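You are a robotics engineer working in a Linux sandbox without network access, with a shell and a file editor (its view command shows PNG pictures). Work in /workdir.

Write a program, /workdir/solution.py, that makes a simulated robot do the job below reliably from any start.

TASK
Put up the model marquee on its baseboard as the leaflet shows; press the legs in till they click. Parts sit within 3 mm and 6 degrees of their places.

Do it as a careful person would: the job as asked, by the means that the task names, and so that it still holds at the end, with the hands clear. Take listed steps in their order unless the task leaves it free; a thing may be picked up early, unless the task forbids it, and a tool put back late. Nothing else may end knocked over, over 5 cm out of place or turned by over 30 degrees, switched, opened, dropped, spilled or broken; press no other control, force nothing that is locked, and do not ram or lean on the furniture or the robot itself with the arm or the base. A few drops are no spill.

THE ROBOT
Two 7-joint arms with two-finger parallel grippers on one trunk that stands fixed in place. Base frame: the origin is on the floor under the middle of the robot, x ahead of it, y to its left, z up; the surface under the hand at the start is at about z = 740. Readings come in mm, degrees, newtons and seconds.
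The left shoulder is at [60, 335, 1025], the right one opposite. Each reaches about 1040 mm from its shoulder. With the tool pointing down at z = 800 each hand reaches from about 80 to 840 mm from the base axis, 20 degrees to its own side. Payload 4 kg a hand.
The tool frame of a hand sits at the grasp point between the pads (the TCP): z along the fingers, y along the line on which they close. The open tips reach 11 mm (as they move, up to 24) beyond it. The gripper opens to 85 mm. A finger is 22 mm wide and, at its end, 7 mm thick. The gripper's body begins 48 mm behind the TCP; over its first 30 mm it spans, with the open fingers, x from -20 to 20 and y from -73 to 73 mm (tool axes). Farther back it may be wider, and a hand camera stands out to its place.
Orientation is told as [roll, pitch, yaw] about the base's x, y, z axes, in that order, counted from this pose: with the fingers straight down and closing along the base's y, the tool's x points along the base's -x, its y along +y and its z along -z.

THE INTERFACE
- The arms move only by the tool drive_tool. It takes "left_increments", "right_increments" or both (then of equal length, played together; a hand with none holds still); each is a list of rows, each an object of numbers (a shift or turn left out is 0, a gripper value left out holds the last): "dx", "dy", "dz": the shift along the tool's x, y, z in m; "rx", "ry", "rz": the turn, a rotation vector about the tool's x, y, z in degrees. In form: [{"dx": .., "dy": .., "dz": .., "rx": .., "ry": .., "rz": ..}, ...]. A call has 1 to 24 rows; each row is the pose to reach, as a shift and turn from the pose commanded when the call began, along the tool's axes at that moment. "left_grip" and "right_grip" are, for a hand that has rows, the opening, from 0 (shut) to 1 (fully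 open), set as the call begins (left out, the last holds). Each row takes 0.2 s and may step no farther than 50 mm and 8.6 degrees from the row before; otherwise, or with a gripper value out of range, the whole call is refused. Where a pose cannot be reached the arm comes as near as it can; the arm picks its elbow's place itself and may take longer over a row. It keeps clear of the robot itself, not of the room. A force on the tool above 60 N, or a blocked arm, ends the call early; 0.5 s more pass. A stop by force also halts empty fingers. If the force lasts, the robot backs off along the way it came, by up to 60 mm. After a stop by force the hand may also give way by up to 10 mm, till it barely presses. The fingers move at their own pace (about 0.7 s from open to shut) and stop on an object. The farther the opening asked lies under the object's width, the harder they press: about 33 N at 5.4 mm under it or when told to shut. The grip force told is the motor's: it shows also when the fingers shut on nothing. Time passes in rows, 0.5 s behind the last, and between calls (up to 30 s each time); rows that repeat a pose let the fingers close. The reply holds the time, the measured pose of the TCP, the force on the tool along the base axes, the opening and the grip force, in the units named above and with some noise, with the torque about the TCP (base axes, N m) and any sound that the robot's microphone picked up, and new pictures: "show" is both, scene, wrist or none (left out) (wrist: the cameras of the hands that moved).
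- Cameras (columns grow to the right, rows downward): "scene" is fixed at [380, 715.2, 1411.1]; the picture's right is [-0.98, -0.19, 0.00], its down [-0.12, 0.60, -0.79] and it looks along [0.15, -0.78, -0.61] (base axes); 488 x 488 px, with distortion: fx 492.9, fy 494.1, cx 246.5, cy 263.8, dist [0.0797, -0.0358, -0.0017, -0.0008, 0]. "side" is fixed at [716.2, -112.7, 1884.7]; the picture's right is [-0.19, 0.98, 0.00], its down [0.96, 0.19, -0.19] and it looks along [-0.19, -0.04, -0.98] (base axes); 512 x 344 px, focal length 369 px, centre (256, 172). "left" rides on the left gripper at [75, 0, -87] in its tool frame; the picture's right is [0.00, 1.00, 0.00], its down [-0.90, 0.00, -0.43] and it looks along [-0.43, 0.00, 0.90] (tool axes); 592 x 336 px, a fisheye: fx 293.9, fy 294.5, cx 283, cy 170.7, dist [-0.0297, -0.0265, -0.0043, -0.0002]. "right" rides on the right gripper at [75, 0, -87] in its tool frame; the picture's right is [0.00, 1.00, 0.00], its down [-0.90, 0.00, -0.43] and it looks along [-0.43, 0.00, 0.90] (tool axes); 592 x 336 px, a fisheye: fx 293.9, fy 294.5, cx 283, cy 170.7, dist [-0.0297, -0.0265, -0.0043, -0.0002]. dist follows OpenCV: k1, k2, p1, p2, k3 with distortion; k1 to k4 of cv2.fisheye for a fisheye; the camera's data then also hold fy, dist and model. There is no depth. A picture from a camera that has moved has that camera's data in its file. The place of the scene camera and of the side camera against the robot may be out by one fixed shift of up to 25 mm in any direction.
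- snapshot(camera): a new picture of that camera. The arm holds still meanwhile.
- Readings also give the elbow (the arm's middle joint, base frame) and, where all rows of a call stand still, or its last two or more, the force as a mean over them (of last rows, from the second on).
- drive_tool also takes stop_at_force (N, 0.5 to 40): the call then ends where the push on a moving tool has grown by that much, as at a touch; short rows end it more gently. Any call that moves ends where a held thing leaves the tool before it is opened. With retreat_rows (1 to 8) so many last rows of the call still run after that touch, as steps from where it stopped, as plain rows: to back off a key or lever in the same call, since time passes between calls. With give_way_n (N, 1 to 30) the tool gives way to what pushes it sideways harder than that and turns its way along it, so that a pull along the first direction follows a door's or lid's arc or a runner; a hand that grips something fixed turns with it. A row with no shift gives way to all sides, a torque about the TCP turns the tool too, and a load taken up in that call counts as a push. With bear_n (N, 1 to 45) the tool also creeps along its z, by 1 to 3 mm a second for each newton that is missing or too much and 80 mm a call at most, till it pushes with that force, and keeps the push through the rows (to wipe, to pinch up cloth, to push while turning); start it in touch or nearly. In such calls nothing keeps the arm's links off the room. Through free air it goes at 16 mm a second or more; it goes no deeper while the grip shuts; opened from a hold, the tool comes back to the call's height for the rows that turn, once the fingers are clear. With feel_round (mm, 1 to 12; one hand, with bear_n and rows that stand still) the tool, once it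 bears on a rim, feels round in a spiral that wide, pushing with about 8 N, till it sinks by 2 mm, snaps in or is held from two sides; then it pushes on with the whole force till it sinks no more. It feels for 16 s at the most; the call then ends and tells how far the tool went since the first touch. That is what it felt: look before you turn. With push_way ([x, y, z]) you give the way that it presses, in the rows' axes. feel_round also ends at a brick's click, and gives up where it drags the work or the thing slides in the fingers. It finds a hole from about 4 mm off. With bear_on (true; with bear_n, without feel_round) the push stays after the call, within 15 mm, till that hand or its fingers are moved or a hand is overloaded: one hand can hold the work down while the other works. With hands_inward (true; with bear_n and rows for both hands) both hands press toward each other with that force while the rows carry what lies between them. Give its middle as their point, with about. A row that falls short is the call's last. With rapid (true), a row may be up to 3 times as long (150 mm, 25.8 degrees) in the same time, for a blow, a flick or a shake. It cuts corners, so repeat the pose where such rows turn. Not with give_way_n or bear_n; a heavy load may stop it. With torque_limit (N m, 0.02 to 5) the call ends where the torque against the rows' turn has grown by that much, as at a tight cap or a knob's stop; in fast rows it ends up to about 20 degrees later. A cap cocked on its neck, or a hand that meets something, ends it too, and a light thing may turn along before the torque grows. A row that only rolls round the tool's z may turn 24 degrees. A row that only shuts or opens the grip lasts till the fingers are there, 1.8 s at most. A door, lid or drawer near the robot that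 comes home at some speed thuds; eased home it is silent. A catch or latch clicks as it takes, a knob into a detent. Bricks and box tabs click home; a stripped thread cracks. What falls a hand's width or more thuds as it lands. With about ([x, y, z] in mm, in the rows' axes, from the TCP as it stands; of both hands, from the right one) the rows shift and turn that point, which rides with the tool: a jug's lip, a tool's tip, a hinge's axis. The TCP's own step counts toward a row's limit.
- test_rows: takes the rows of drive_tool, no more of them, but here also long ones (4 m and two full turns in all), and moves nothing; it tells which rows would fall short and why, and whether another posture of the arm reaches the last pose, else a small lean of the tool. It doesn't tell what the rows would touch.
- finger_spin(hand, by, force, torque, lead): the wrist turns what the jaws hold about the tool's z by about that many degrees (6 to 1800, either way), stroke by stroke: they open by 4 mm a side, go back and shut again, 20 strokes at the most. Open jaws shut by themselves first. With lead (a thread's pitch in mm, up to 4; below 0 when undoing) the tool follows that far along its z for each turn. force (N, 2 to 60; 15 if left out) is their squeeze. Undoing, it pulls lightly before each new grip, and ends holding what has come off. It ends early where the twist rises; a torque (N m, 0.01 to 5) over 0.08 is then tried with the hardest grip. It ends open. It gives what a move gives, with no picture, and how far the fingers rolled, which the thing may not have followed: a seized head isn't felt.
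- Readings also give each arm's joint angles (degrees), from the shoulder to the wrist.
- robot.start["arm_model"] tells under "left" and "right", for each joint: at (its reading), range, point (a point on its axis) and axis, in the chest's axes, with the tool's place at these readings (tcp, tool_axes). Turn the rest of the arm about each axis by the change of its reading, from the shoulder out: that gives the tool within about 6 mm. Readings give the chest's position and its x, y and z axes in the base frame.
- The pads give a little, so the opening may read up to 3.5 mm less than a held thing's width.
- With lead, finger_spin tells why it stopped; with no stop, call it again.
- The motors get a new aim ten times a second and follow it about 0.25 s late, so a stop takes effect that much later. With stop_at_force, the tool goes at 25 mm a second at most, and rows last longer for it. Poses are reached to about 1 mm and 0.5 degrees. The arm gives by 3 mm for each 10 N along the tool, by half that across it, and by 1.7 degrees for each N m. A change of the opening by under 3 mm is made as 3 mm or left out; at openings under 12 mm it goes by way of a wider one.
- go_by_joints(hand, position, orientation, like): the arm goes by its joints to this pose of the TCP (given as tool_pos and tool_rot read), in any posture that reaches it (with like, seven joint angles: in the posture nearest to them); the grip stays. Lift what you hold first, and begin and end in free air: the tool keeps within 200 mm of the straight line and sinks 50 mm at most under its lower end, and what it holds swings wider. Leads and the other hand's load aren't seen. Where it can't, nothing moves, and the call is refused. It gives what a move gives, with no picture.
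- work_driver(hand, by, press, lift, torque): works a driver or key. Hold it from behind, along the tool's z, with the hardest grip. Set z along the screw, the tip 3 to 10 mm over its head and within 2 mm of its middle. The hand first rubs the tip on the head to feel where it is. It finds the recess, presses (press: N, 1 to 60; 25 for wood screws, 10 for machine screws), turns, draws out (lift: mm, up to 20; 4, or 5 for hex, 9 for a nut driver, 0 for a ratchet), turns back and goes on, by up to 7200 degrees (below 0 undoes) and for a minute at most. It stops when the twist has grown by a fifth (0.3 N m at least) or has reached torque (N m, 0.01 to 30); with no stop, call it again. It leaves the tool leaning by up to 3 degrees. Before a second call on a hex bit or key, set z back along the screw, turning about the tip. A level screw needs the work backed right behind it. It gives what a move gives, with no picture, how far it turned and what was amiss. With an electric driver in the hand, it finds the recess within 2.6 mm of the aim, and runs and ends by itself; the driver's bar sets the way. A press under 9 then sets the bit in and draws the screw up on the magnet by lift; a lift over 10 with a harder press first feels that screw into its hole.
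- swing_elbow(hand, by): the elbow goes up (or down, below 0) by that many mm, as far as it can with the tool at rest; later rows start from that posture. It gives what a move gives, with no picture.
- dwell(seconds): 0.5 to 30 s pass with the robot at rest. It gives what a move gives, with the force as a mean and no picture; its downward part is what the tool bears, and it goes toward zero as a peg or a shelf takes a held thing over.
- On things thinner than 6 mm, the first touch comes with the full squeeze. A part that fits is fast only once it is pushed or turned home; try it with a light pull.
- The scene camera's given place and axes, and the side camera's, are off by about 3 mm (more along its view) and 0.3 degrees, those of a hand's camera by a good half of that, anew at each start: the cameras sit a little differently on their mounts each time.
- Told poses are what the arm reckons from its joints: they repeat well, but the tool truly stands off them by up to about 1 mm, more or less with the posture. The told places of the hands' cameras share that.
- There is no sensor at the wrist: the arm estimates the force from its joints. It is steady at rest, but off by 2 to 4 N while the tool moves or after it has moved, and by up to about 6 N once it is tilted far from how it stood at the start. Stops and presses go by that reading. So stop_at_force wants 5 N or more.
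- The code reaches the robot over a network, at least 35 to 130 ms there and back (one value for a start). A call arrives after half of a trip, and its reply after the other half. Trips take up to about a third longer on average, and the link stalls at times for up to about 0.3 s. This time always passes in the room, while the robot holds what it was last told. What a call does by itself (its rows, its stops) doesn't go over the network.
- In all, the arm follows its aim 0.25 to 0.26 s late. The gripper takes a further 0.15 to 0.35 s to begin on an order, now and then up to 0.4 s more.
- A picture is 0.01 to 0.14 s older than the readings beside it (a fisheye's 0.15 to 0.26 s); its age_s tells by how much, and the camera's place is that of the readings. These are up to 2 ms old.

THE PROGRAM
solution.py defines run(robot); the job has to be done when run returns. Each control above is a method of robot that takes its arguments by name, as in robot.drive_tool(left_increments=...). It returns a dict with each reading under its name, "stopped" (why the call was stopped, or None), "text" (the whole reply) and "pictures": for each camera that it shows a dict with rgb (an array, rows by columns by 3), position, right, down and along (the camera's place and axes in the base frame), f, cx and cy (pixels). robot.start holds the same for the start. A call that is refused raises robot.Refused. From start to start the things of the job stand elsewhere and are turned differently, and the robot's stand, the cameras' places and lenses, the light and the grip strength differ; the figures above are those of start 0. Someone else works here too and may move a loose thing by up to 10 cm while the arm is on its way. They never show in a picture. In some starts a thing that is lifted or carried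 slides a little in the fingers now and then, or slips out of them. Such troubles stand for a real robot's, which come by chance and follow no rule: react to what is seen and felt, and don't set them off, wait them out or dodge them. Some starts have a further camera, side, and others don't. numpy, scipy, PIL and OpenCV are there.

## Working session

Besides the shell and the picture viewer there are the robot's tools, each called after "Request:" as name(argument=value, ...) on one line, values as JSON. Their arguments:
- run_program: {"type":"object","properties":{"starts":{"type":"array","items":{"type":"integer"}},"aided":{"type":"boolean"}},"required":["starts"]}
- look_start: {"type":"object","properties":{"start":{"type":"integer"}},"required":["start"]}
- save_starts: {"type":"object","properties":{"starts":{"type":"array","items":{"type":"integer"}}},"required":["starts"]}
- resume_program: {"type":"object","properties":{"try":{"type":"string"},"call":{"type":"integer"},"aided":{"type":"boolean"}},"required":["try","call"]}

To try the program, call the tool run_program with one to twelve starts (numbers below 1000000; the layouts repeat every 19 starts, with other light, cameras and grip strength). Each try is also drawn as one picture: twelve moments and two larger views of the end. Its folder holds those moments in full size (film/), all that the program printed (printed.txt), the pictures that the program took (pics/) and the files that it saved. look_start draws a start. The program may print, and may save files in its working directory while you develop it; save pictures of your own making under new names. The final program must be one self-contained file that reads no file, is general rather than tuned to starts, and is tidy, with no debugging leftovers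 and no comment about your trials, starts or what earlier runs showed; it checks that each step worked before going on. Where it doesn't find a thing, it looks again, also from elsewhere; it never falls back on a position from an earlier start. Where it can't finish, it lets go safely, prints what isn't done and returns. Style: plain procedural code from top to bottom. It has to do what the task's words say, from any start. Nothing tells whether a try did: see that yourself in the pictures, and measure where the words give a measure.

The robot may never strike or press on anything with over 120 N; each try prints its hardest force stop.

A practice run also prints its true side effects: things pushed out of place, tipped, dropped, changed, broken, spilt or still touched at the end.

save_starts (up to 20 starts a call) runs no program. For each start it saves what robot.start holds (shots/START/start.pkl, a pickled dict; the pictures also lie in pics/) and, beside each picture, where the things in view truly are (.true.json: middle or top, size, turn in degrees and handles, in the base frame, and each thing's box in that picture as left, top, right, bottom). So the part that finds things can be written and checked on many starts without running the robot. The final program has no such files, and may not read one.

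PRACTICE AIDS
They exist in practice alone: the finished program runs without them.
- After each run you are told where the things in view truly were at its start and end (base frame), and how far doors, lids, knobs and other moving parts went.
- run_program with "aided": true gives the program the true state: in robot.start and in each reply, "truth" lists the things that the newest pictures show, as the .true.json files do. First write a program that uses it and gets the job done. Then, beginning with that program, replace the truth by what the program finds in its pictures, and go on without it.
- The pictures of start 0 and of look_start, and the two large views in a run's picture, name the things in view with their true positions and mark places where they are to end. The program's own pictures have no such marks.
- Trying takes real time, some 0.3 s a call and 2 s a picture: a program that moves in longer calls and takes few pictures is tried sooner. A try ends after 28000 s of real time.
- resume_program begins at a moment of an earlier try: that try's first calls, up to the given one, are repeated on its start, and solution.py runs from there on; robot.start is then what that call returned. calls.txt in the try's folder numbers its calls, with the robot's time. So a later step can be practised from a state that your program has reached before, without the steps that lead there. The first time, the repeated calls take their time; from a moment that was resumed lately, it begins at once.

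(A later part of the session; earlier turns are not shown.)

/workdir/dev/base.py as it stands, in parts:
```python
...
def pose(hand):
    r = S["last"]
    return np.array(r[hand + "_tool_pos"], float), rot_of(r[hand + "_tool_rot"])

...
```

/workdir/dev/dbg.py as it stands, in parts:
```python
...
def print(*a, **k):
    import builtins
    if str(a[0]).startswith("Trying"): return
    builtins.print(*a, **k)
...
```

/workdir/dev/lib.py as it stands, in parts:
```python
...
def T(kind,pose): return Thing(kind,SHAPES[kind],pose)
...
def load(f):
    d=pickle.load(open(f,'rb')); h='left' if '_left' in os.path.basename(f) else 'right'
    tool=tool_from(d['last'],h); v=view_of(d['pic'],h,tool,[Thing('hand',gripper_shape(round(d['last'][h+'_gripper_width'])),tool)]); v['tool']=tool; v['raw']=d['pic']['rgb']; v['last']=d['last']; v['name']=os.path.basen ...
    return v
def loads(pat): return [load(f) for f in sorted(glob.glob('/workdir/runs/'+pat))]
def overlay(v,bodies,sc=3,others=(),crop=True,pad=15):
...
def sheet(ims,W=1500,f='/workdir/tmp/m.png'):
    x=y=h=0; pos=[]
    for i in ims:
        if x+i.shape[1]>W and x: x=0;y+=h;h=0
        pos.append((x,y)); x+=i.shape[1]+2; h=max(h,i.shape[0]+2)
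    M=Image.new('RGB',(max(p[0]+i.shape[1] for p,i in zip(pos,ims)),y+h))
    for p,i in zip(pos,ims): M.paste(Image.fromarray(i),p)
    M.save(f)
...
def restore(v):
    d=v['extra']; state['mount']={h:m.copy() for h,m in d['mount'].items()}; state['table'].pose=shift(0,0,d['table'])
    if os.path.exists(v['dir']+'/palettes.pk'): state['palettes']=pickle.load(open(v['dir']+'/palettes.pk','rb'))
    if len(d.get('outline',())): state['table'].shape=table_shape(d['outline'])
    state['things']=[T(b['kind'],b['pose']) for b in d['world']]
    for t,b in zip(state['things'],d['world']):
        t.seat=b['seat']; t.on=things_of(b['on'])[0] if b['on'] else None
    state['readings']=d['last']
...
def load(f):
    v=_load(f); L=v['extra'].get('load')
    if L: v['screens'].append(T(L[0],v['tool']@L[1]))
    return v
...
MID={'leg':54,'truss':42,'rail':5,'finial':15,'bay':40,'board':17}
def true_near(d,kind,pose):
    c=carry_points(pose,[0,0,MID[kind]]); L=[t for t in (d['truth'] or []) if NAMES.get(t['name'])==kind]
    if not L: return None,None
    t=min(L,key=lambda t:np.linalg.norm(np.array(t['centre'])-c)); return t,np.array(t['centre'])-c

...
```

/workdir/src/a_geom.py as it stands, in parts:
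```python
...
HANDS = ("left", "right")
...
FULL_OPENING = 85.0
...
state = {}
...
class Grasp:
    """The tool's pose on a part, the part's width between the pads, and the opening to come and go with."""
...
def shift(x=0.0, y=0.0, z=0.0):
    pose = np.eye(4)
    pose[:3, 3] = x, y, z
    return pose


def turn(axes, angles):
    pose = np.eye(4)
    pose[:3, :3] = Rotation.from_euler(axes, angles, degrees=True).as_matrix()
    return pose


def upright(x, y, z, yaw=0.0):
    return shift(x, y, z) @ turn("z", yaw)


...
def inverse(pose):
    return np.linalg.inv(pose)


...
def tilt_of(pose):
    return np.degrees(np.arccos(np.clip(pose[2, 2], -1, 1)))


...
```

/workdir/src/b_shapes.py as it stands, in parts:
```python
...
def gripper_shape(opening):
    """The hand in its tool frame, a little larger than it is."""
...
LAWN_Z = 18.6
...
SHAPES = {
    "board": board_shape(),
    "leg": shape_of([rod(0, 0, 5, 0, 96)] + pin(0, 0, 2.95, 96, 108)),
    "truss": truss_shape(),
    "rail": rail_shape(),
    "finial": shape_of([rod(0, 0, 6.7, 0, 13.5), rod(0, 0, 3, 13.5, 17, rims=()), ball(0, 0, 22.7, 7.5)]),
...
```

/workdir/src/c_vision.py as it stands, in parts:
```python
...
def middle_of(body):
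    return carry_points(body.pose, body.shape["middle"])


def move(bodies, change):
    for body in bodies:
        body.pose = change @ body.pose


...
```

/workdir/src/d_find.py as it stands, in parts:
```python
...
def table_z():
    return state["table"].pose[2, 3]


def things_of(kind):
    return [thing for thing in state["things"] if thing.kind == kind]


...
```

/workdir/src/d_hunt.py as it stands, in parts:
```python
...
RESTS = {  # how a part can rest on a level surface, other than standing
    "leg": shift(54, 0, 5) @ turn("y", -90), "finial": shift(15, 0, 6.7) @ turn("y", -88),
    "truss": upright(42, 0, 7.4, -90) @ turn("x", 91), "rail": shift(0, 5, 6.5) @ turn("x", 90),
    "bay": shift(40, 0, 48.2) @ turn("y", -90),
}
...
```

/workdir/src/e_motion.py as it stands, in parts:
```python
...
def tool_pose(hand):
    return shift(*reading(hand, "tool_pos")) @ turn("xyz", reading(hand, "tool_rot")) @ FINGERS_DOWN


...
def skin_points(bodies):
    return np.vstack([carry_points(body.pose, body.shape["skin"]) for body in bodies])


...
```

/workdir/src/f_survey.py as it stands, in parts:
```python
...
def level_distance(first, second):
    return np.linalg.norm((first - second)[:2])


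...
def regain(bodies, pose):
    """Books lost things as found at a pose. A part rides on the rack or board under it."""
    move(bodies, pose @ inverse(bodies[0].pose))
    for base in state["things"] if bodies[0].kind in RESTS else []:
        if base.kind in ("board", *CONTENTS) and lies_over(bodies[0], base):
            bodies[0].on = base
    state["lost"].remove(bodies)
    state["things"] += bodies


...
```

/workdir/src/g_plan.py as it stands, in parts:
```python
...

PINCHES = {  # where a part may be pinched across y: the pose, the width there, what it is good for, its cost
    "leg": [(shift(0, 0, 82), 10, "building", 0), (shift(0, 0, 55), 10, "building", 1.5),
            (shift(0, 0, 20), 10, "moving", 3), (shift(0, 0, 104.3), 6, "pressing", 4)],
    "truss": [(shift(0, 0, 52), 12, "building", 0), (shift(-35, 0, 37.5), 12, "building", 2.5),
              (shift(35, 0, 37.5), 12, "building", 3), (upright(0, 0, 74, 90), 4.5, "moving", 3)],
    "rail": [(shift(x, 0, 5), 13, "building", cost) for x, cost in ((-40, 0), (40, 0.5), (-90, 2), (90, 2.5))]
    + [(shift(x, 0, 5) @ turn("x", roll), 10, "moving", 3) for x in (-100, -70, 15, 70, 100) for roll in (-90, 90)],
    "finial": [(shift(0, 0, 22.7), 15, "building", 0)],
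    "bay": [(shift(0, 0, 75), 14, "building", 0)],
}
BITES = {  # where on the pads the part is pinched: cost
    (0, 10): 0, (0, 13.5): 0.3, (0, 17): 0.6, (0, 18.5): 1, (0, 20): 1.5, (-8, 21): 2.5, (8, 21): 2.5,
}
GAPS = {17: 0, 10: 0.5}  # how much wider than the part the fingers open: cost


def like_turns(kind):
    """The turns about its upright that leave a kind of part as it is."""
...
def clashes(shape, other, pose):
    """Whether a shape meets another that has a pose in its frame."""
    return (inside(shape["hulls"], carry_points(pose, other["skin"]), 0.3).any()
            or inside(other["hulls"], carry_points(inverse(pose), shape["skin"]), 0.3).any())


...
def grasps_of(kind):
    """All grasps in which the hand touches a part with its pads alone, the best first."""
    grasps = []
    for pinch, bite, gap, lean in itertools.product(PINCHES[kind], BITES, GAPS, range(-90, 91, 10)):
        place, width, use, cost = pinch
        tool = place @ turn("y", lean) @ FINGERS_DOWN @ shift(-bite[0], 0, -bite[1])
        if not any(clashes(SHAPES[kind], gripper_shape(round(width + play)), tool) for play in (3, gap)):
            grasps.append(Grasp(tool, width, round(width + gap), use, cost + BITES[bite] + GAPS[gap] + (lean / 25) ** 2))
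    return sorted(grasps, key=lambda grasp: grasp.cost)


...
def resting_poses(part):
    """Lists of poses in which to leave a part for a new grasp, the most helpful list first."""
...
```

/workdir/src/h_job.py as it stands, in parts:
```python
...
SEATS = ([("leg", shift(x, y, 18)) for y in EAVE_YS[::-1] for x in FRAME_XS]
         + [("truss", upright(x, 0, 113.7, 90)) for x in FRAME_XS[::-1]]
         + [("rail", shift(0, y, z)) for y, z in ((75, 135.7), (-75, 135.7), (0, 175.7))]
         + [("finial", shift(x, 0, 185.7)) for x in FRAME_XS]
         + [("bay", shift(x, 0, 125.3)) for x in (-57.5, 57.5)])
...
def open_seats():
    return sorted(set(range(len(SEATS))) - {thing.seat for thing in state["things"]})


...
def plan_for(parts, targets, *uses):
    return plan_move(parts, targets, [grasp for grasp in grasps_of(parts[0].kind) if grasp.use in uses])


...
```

```bash
cd /workdir; for s in 30 31 32 33 34 35 36 37; do echo "== $s"; grep -E "TROUBLE|hunt|gone|detour" runs/011_start$s/dbg.txt | cut -c1-140; tail -n 40 runs/011_start$s/dbg.txt | grep ===== | tail -1; done
```

```text
== 30
[121] TROUBLE DEV DROP leg at 12/14
[129] hunt leg 0.24 [ 363.53 -155.5   744.26] [-0.11 -0.99  0.01] [ 451.81 -166.48  774.29]
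[138] hunt leg 0.24 [ 363.79 -153.07  745.18] [ 0.1   0.99 -0.  ] [ 363.53 -155.5   744.26]
[182] TROUBLE DEV DROP truss at 9/13
[190] hunt truss 0.37 [ 527.92 -131.48  801.36] [-0.  0.  1.] [ 526.7  -130.85  759.07]
[255] TROUBLE DEV DROP rail at 9/15
[263] hunt rail 0.34 [457.98 -51.71 887.  ] [0.92 0.01 0.4 ] [533.54 -52.36 870.19]
[263] ===== 9 rail left detour 90 [68.26  9.85  5.  ] 27 3.2 723
[288] hunt rail 0.23 [305.4  174.94 774.48] [-0.   -0.04  1.  ] [302.23 185.41 769.39]
[388] TROUBLE DEV DROP finial at 4/14
[399] hunt finial 0.27 [ 395.4  -228.14  748.11] [ 0.86 -0.52  0.04] [ 401.76 -194.9   758.77]
[414] TROUBLE no finial is found within reach
[422] hunt finial 0.24 [ 395.3  -228.02  747.91] [ 0.86 -0.51  0.03] [ 395.4  -228.14  779.32]
[422] TROUBLE no finial is found within reach
[399] ===== 13 finial right direct 10 [-1.74  0.   32.55] 32 0.2 964
== 31
[75] TROUBLE DEV DROP leg at 9/15
[83] hunt leg 0.23 [ 642.45 -128.48  762.08] [ 0.56 -0.83  0.01] [ 627.24 -103.85  758.61]
[129] TROUBLE no leg is found within reach
[139] hunt leg 0.24 [ 642.76 -128.63  761.71] [ 0.57 -0.82  0.02] [ 643.59 -127.3   758.34]
[139] TROUBLE no leg is found within reach
[113] ===== 4 leg left direct 0 [ 0.  0. 92.] 27 0.0 398
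== 32
[91] TROUBLE DEV DROP leg at 5/9
[102] hunt leg 0.24 [361.88  57.6  744.84] [0.55 0.83 0.01] [410.78  32.72 774.13]
[132] ===== 5 leg left detour 90 [-21.   0.  28.] 27 18.5 384
[153] hunt leg 0.29 [562.15 410.18 744.82] [-0.87  0.49 -0.  ] [559.03 402.94 740.15]
[181] TROUBLE the fingers did not get the leg
[189] hunt leg 0.22 [ 419.03 -269.27  758.06] [ 0.17 -0.94 -0.28] [ 432.72 -217.45  775.23]
[247] TROUBLE DEV DROP truss at 7/9
[255] hunt truss 0.3 [511.39  72.22 759.61] [ 0.    0.97 -0.25] [511.82  11.4  758.62]
[255] TROUBLE no truss is found within reach
[264] hunt truss 0.33 [511.28  72.31 759.92] [-0.    0.97 -0.25] [511.39  72.22 758.63]
[264] TROUBLE no truss is found within reach
[238] ===== 8 truss left direct 0 [ 0.  0. 62.] 29 0.0 683
== 33
[76] TROUBLE DEV DROP leg at 7/16
[86] hunt leg 0.19 [557.94  36.4  762.19] [ 0.68 -0.73  0.01] [515.03  80.81 759.36]
[131] TROUBLE no leg is found within reach
[139] hunt leg 0.16 [557.4   37.04 760.4 ] [ 0.68 -0.73  0.03] [558.31  36.23 758.57]
[139] TROUBLE no leg is found within reach
[116] ===== 4 leg left direct 0 [ 0.  0. 92.] 27 0.0 431
== 34
[90] TROUBLE DEV DROP leg at 7/9
[100] hunt leg 0.26 [502.1   51.02 773.01] [ 0.22 -0.95 -0.23] [498.45  86.35 773.6 ]
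[189] TROUBLE DEV DROP truss at 5/8
[197] hunt truss 0.29 [576.41 141.7  761.17] [ 0.09  0.98 -0.18] [573.21  79.73 758.32]
[197] ===== 8 truss left detour 40 [ -0.   -19.63  84.94] 22 8.1 496
[216] hunt truss 0.35 [710.42 431.3  782.88] [ 0. -0.  1.] [709.86 430.27 739.84]
[265] TROUBLE the rail slipped out of the fingers
[273] hunt rail 0.37 [420.59   2.27 745.27] [-0.01 -0.    1.  ] [452.72 -33.11 869.84]
[283] hunt rail 0.35 [420.35   2.43 745.88] [0.01 0.   1.  ] [420.59   2.27 745.27]
[308] TROUBLE DEV DROP rail at 21/29
[319] hunt rail 0.24 [405.73 -40.03 755.26] [-0.02  0.08  1.  ] [478.86  -5.3  869.84]
[328] hunt rail 0.28 [405.81 -40.22 755.44] [-0.01  0.08  1.  ] [405.73 -40.03 755.26]
[379] TROUBLE DEV DROP finial at 10/14
[387] hunt finial 0.15 [552.92 -92.28 765.88] [ 0.59 -0.8  -0.03] [547.64 -64.59 869.84]
[396] hunt finial 0.06 [553.74 -90.91 765.33] [-0.59  0.81  0.04] [552.92 -92.28 765.88]
[405] hunt finial 0.16 [553.42 -92.15 765.66] [-0.55  0.83  0.03] [640.   -51.25 869.84]
[414] hunt finial 0.04 [492.61  83.39 790.35] [-0.03  0.09  1.  ] [400.   -51.25 745.63]
[423] hunt finial 0.03 [ 572.19 -429.02  753.  ] [-0.54 -0.47 -0.7 ] [ 640.   -278.12  789.75]
[434] hunt finial 0.01 [502.51  85.7  778.49] [-0.33 -0.53 -0.78] [640.   175.62 750.8 ]
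[445] hunt finial 0.13 [ 554.61 -102.    769.91] [-0.71 -0.36  0.61] [ 400.   -278.12  769.76]
[455] hunt finial 0.02 [494.45  85.1  774.94] [ 0.3  -0.53 -0.79] [400.   175.62 769.07]
[466] hunt finial 0.0 [ 804.54 -702.48  754.9 ] [-0. -0.  1.] [ 640.   -505.    778.29]
[475] hunt finial 0.01 [ 494.18 -647.89  907.63] [ 0.29 -0.21 -0.94] [ 400.   -505.    869.84]
[486] hunt finial 0 [547.64 -64.59 977.83] [ 0. -0.  1.] [640.   402.5  739.84]
[495] hunt finial 0 [547.64 -64.59 977.83] [ 0. -0.  1.] [400.   402.5  739.84]
[509] TROUBLE no finial is found within reach
[495] ===== 13 finial left direct 10 [ 1.74  0.   32.55] 32 0.2 1178
== 35
[94] TROUBLE DEV DROP leg at 8/15
[104] hunt leg 0.2 [585.14 -30.74 761.46] [ 0.39 -0.92 -0.  ] [569.48  21.85 759.2 ]
[152] TROUBLE no leg is found within reach
[162] hunt leg 0.23 [583.77 -31.42 763.9 ] [ 0.39 -0.92  0.02] [585.59 -30.1  758.66]
[195] TROUBLE DEV DROP truss at 8/14
[203] hunt truss 0.37 [612.64  51.05 801.37] [0. 0. 1.] [605.67  19.7  758.92]
[274] TROUBLE DEV DROP rail at 5/8
[282] hunt rail 0.36 [495.71  27.96 764.2 ] [-0.  0.  1.] [517.83  33.77 870.25]
[291] hunt rail 0.39 [495.77  28.03 763.82] [-0.01  0.    1.  ] [495.71  27.96 764.2 ]
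[305] TROUBLE no rail is found within reach
[291] ===== 10 rail left direct 10 [-41.74   0.    14.85] 30 0.2 929
== 36
[119] TROUBLE DEV DROP leg at 15/18
[127] hunt leg 0.23 [ 518.79 -318.71  745.42] [ 0.97 -0.24  0.01] [ 533.83 -248.46  774.88]
[127] ===== 5 leg right detour 60 [-22.19   0.    23.57] 27 11.3 346
[152] hunt leg 0.28 [426.65 348.67 745.94] [-0.86 -0.51  0.  ] [425.07 350.03 740.62]
[182] TROUBLE DEV DROP truss at 0/15
[193] hunt truss 0.28 [644.47 142.58 793.47] [ 0. -0.  1.] [646.04 144.3  751.92]
[285] TROUBLE DEV DROP rail at 10/13
[293] hunt rail 0.21 [ 546.37 -121.41  889.24] [ 0.88 -0.01  0.48] [ 610.56 -134.96  870.62]
[293] TROUBLE no rail is found within reach
[302] hunt rail 0.3 [ 546.31 -121.3   888.47] [ 0.88 -0.01  0.47] [ 546.37 -121.41  870.62]
[302] TROUBLE no rail is found within reach
[275] ===== 11 rail right direct 0 [-40.   0.  15.] 30 0.0 735
== 37
[73] TROUBLE DEV DROP leg at 10/15
[81] hunt leg 0.23 [673.02   5.9  763.94] [ 0.79 -0.62  0.02] [632.63  16.63 759.06]
[81] ===== 2 leg left detour 90 [20.  0. 55.] 27 16.0 268
[102] hunt leg 0.29 [ 399.11 -133.29  745.7 ] [-0.87 -0.5   0.01] [ 399.68 -132.76  740.28]
[152] TROUBLE the left hand did not get where it was sent (it fell short)
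[203] TROUBLE DEV DROP truss at 1/12
[211] hunt truss 0.3 [594.85 248.1  760.21] [ 0.21 -0.98  0.05] [585.3  286.08 750.71]
[225] TROUBLE no truss is found within reach
[233] hunt truss 0.35 [594.88 247.6  760.3 ] [ 0.21 -0.98  0.05] [594.85 248.1  750.63]
[233] TROUBLE no truss is found within reach
[211] ===== 7 truss left direct 0 [ 0.  0. 62.] 29 0.0 597
```

```bash
cd /workdir; sed -n '/^\[132\]/,/===== 6/p' runs/011_start32/dbg.txt | cut -c1-150; echo; sed -n '/^\[14[0-9]\] =====/,/===== 6/p' runs/011_start37/dbg.txt | cut -c1-150; grep -E "^15[0-3] " runs/011_start37/log.txt | cut -c1-400; grep -E "^1(6[0-9]|7[0-9]|8[01]) " runs/011_start32/log.txt | cut -c1-160
```

```text
[132] locate board 0.55 0.74 0.83 [-0.02  0.1  -0.23 -0.   -0.03  0.05]
[132] ===== 5 leg left detour 90 [-21.   0.  28.] 27 18.5 384
[134] locate leg 0.38 0.98 0.98 [ 0.11 -0.19 -0.49  0.31 -0.   -0.  ]
[137] close 0.66 [-0.17  0.03  0.   -0.01 -0.   -0.49]
[138] width 10.1
[141] load 0.36 0.39 [ 2.25 -3.05 -1.01] 10.1
[153] hunt leg 0.29 [562.15 410.18 744.82] [-0.87  0.49 -0.  ] [559.03 402.94 740.15]
[153] ===== 5 leg left direct 40 [19.63  0.   92.94] 27 5.1 454
[155] locate leg 0.45 0.81 0.81 [-0.6  -1.1  -1.47 -0.5   0.01  0.  ]
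[158] close 0.18 [-0.12  0.28  0.08 -0.15  0.01 -0.13]
[159] width 10.1
[163] locate board 0.73 0.38 0.39 [ 0.03  0.31  0.23 -0.02 -0.03 -0.12]
[163] load 0.23 0.38 [0.42 1.97 8.01] 10.1
[165] short 20.6 [ 0.1  1.1 -2. ] stopped in row 5 
[166] short 4.5 [-0.8  0.2  5.4] None
[167] pressed 18 -0.6 [-2.7 -3.4 20. ] False
[168] pressed 25 -7.0 [-3.6 -2.5 20.3] False
[172] locate board 0.72 0.41 0.44 [-0.11 -0.55  0.27 -0.02 -0.03  0.01]
[176] locate board 0.48 0.67 0.14 [ 0.87  0.19  0.99  0.02  0.13 -0.1 ]
[178] close 0.03 [-0.1   0.04 -0.   -0.   -0.   -0.  ]
[179] width 0.0
[181] TROUBLE the fingers did not get the leg
[189] hunt leg 0.22 [ 419.03 -269.27  758.06] [ 0.17 -0.94 -0.28] [ 432.72 -217.45  775.23]
[189] ===== 5 leg right direct 60 [-22.19   0.    58.57] 27 9.8 550
[191] locate leg 0.21 0.98 0.98 [-0.06 -0.55  0.82  0.12 -0.03  0.04]
[193] close 0.58 [-0.19  0.71  0.1  -0.03 -0.01  0.03]
[194] width 10.1
[197] locate board 0.48 0.59 0.65 [-1.19 -0.5   0.22 -0.06  0.02  0.03]
[197] load 0.53 0.51 [ 0.88 -2.   -4.54] 10.1
[199] short 3.3 [-1.7 -0.7  3.3] stopped in row 11
[202] locate board 0.49 0.56 0.61 [ 0.32  0.28 -0.42 -0.   -0.06 -0.08]
[204] locate board 0.52 0.77 0.29 [ 0.89 -0.12  0.38 -0.08  0.08  0.1 ]
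[206] close 0.46 [-0.66 -0.05 -0.01 -0.01  0.    0.  ]
[207] width 6.1
[208] pressed 18 -3.0 [-4.1 -1.6 33.5] True
[211] ===== 6 truss right direct 10 [-2.34  0.   65.29] 29 0.5 633

151 t=360.0 follow<follow l n=13 [427.4, -69.1, 893.4] [0.1, 32.4, 141.8] F=[1.9, -0.2, -1.2] w=26.8 J=[ 58  26   9 116  24   7 -36] 
152 t=364.3 follow<follow l n=13 [368.6, -146.6, 890.6] [0.0, 57.1, -155.9] F=[2.1, 1.4, 0.3] w=26.8 J=[  93   56   19   75   41   72 -125] ['left hand out of reach, approached as far as the arm can: row 10 (row 10: the arm would meet the other arm; short by 9.0 mm and 6.0 degrees)']
153 t=371.9 follow<follow l n=14 [432.4, 127.5, 1007.1] [-0.2, 25.1, 113.8] F=[1.6, -3.9, -0.2] w=26.8 J=[-39  18 -67 110   1  43  41] 
160 t=370.8 follow<follow l n=6 [529.2, 428.6, 803.4] [-0.1, -50.1, -30.0] F=[-1.6, 0.8, -1.5] w=10.1 J=[ -43   47   -5  127 -105   45   -7] 
161 t=376.1 follow<follow l n=23 [483.7, 89.9, 920.4] [-0.2, -1.6, -175.5] F=[-0.5, 3.2, -1.2] w=10.1 J=[ 23  32  -9  87   5  62 -38] 
162 t=381.2 follow<follow l n=23 [444.2, -200.1, 892.0] [0.3, 40.1, 59.5] F=[-1.1, -1.0, -2.5] w=10.1 J=[ 13  65 -58  66  13  55  72] 
164 t=383.2 follow<follow l n=5 [443.3, -200.6, 870.2] [-0.2, 32.0, 59.2] F=[0.8, 0.2, -1.7] w=10.1 J=[ 18  62 -52  66  16  56  67] 
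165 t=384.7 lower<insert l n=11 [443.2, -201.6, 869.1] [-0.2, 32.0, 59.2] F=[0.1, 1.1, -2.0] w=10.1 J=[ 19  63 -52  65  16  56  67] ["stopped in row 5 (left han
166 t=387.4 lower<insert l n=11 [443.2, -201.5, 852.9] [-0.2, 32.1, 59.2] F=[-0.8, 0.2, 5.4] w=10.1 J=[ 18  64 -52  66  17  54  68] 
167 t=389.6 lower<press l n=8 [442.6, -206.5, 849.9] [-1.0, 33.4, 58.8] F=[-2.7, -3.4, 20.0] w=10.1 J=[ 18  64 -52  67  17  52  69] 
168 t=391.0 lower<press l n=4 [442.3, -207.2, 843.5] [-0.9, 33.4, 58.8] F=[-3.6, -2.5, 20.3] w=10.1 J=[ 18  65 -52  67  17  52  69] 
169 t=392.1 press<build_in l n=3 [442.5, -201.7, 844.6] [-0.4, 32.3, 59.1] F=[-1.2, -2.0, -0.2] w=10.1 J=[ 18  64 -51  67  17  53  68] 
170 t=393.3 set_fingers<release l n=1 [443.4, -200.9, 843.5] [0.2, 32.2, 59.4] F=[-1.2, -1.4, -1.2] w=27.6 J=[ 18  65 -51  66  17  54  68] 
171 t=395.5 follow<follow l n=8 [443.1, -201.0, 899.0] [0.2, 32.2, 59.4] F=[0.0, 0.7, -2.4] w=27.6 J=[ 19  61 -52  63  15  59  67] 
173 t=399.5 follow<follow l n=13 [435.1, 233.8, 993.0] [-0.1, 13.7, 102.4] F=[-1.7, 0.4, -0.8] w=27.6 J=[-37  18 -53 105   2  58  63] 
174 t=402.4 follow<follow l n=12 [430.4, 560.0, 1050.4] [0.1, -0.1, 135.1] F=[0.3, 3.2, 0.5] w=27.6 J=[-56  22 -36  83  13  79  65] 
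175 t=406.3 follow<follow r n=14 [431.6, -216.1, 939.7] [-0.2, -0.1, -75.9] F=[1.2, -0.7, -0.4] w=22.8 J=[-13  23 -41 105  18  58  69] 
177 t=409.6 lower<grip r n=13 [431.5, -217.2, 880.5] [-0.3, -0.1, -75.9] F=[0.2, -0.3, 0.8] w=22.8 J=[-10  29 -38 110  23  49  65] 
179 t=411.1 set_fingers<grip r n=1 [431.5, -217.3, 880.7] [-0.2, -0.2, -75.9] F=[0.0, -0.3, 0.8] w=0.0 J=[-10  29 -38 110  23  49  65] 
180 t=412.3 set_fingers<grip r n=1 [431.5, -217.3, 880.7] [-0.2, -0.2, -75.9] F=[0.1, -0.3, 0.8] w=22.8 J=[-10  29 -38 110  23  49  65] 
181 t=414.4 follow<follow r n=8 [431.4, -217.7, 935.4] [-0.2, -0.2, -75.9] F=[0.5, 0.0, -0.4] w=22.8 J=[-13  24 -41 106  18  58  69] 
```

```bash
cd /workdir/dev; cat > l2.py <<'E'
from lib import *
ims=[]
for pat in sys.argv[1:]:
  for v in loads(pat):
    restore(v); d=v['extra']
    if d['load']:
        b=v['screens'][1]; t,e=true_near(d,b.kind,b.pose); print(v['name'],t and {k:t[k] for k in ('centre','tilt','yaw') if k in t},e,tilt_of(b.pose))
    else:
        b=min((b for b in state['things'] if b.kind in MID),key=lambda b:np.linalg.norm(middle_of(b)-v['tool'][:3,3])); print(v['name'],true_near(d,b.kind,b.pose)[1])
    ims+=[overlay(v,[b],3,pad=40)]
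sheet(ims)
E
python3 l2.py '011_start32/s015[58]*' '011_start32/s0163*'
```

```text
s0155_left_grip-pick.pkl [  23.86 -400.18   67.18]
s0158_left_grip-pick.pkl [  22.89 -398.91   67.78]
s0163_left_insert-build_in.pkl {'centre': [435.0, -102.0, 812.0], 'tilt': 0, 'yaw': -60.0} [  1.02 115.   -40.64] 0.30618392001341416
```

View /workdir/tmp/m.png

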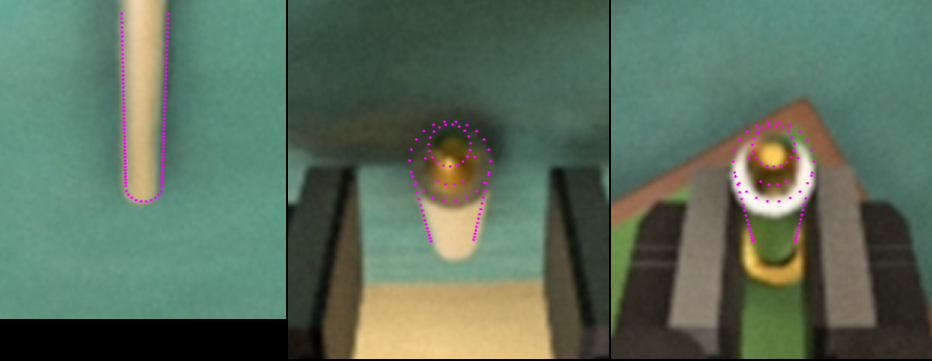

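```bash
cd /workdir; python3 - <<'E'
def sub(f,a,b):
    s=open(f).read(); assert s.count(a)==1,(f,a,s.count(a)); open(f,'w').write(s.replace(a,b))
s=open('src/g_plan.py').read()
a=s.index('PINCHES = {'); b=s.index('BITES = {')
s=s[:a]+'''PINCHES = {  # where a part may be pinched across y: the pose, the width there, what it is good for, its cost
    "leg": [(shift(0, 0, 82), 10, "building", 0), (shift(0, 0, 55), 10, "building", 1.5),
            (shift(0, 0, 104.3), 6, "pressing", 4),
            *((shift(0, 0, z) @ turn("y", 90), 10, "moving", 3 + abs(z - 50) / 30) for z in (8, 30, 50, 70, 90))],
    "truss": [(shift(0, 0, 52), 12, "building", 0), (shift(-35, 0, 37.5), 12, "building", 2.5),
              (shift(35, 0, 37.5), 12, "building", 3), (upright(0, 0, 74, 90), 4.5, "moving", 3),
              (shift(0, 0, 49.5) @ turn("x", 90), 69, "moving", 4),
              *((upright(x, 0, 3, 90) @ turn("y", 90), 14.4, "moving", 6) for x in (-75, 75))],
    "rail": [*((shift(x, 0, 5), 13, "building", cost) for x, cost in ((-40, 0), (40, 0.5), (-90, 2), (90, 2.5))),
             *((shift(x, 0, 5) @ turn("x", roll), width, "moving", 3 + (x / 80) ** 2)
               for x in (-122, -95, -60, 15, 60, 95, 122) for roll, width in ((0, 13), (90, 10)))],
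    "finial": [(shift(0, 0, 22.7), 15, "building", 0), (shift(0, 0, 22.7) @ turn("y", 90), 15, "moving", 3),
               (shift(0, 0, 6) @ turn("y", 90), 13.4, "moving", 4), (shift(0, 0, 15) @ turn("x", 90), 30, "moving", 5)],
    "bay": [(shift(0, 0, 75), 14, "building", 0),
            *((shift(x, 86.2, 9) @ turn("y", 180), 2.4, "moving", 4) for x in (-38, 0, 38))],
}
'''+s[b:]
s=s.replace('GAPS = {17: 0, 10: 0.5}','GAPS = {17: 0, 10: 0.5, 6: 4}')
s=s.replace('''        if not any(clashes(SHAPES[kind], gripper_shape(round(width + play)), tool) for play in (3, gap)):
            grasps.append(Grasp(tool, width, round(width + gap), use, cost + BITES[bite] + GAPS[gap] + (lean / 25) ** 2))
''','''        opening = round(np.clip(width + gap, 12, FULL_OPENING))
        if not any(clashes(SHAPES[kind], gripper_shape(span), tool) for span in (round(width + 3), opening)):
            grasps.append(Grasp(tool, width, opening, use, cost + BITES[bite] + GAPS[gap] + (lean / 25) ** 2))
''')
open('src/g_plan.py','w').write(s)
sub('src/f_survey.py','''    """Books lost things as found at a pose. A part rides on the rack or board under it."""
    move(bodies, pose @ inverse(bodies[0].pose))
''','''    """Books lost things as found at a pose. A part rides on the rack or board under it."""
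    move(bodies, pose @ inverse(bodies[0].pose))
    for lift in table_z() + np.array([0, LAWN_Z]) - skin_points(bodies)[:, 2].min():
        if abs(lift) < 3:
            move(bodies, shift(0, 0, lift))
''')
E
cd dev; cat > q1.py <<'E'
from lib import *
def stuck(run,n=-1):
    F=sorted(glob.glob(f'/workdir/runs/{run}/s*.pkl')); v=load(F[n] if n<0 else [f for f in F if f's{n:04d}' in f][0]); restore(v)
    for h in HANDS: state['aim'][h]=tool_pose(h)
    board,=things_of('board')
    for B in v['extra']['lost']:
        b=[T(*x) for x in B]; state['lost'].append(b); regain(b,b[0].pose); return board,b[0]
    return board,min((t for t in state['things'] if t.kind in RESTS and t.seat is None),key=lambda t:level_distance(middle_of(t),middle_of(board))+1000*(middle_of(t)[2]>860))
if __name__=='__main__':
  for s in sys.argv[2:]:
    board,part=stuck(f'{sys.argv[1]}_start{s}'); t0=time.time()
    print(s,part.kind,middle_of(part),part.pose[:3,2],len(grasps_of(part.kind)),round(time.time()-t0)); seat=open_seats()[0]
    for name,poses,uses in [('direct',[board.pose@SEATS[seat][1]],['building'])]+[(k,p,['building','moving']) for k,p in enumerate(resting_poses(part))]:
        t0=time.time(); plan=plan_for([part],poses,*uses)
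        print('   ',name,round(time.time()-t0),plan and (plan[0],plan[2].pose[:3,3],plan[2].width,plan[2].opening,round(plan[2].cost,1),round(180-tilt_of(plan[3]@plan[2].pose)),round(180-tilt_of(plan[4]@plan[2].pose))),flush=True)
E
export OMP_NUM_THREADS=1; python3 q1.py 011 30 31 32 > /tmp/a 2>&1 & python3 q1.py 011 33 36 37 > /tmp/b 2>&1; wait; cat /tmp/a /tmp/b
```

```text
30 finial [ 395.4  -228.14  747.41] [ 0.86 -0.52  0.04] 1596 7
    direct 3 None
    0 15 None
    1 5 ('right', array([21.,  0., -2.]), 13.4, 30, 6.5, 2, 2)
31 leg [ 643.59 -127.3   761.35] [ 0.56 -0.83  0.02] 2781 13
    direct 6 None
    0 23 None
    1 21 None
32 truss [511.39  72.22 759.61] [ 0.    0.97 -0.25] 1752 34
    direct 0 None
    0 2 None
    1 1 ('left', array([  0. , -17. ,  49.5]), 69, 85, 4.6, 15, 1)
33 leg [558.31  36.23 764.55] [ 0.68 -0.73  0.01] 2781 12
    direct 6 None
    0 3 ('left', array([20.,  0., 50.]), 10, 27, 4.5, 0, 0)
    1 11 ('left', array([22.47,  0.  , 29.66]), 10, 27, 6.8, 20, 70)
36 rail [ 546.37 -121.41  889.24] [ 0.88 -0.01  0.48] 5199 11
    direct 0 None
    0 5 None
    1 6 ('right', array([-130.,  -21.,    5.]), 10, 27, 7.8, 28, 52)
    2 5 ('left', array([-130.,  -21.,    5.]), 10, 27, 7.8, 28, 0)
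37 truss [594.85 248.1  760.21] [ 0.21 -0.98  0.05] 1752 33
    direct 0 None
    0 2 None
    1 1 ('right', array([ 10.  , -17.32,  49.5 ]), 69, 85, 6.9, 30, 30)
```

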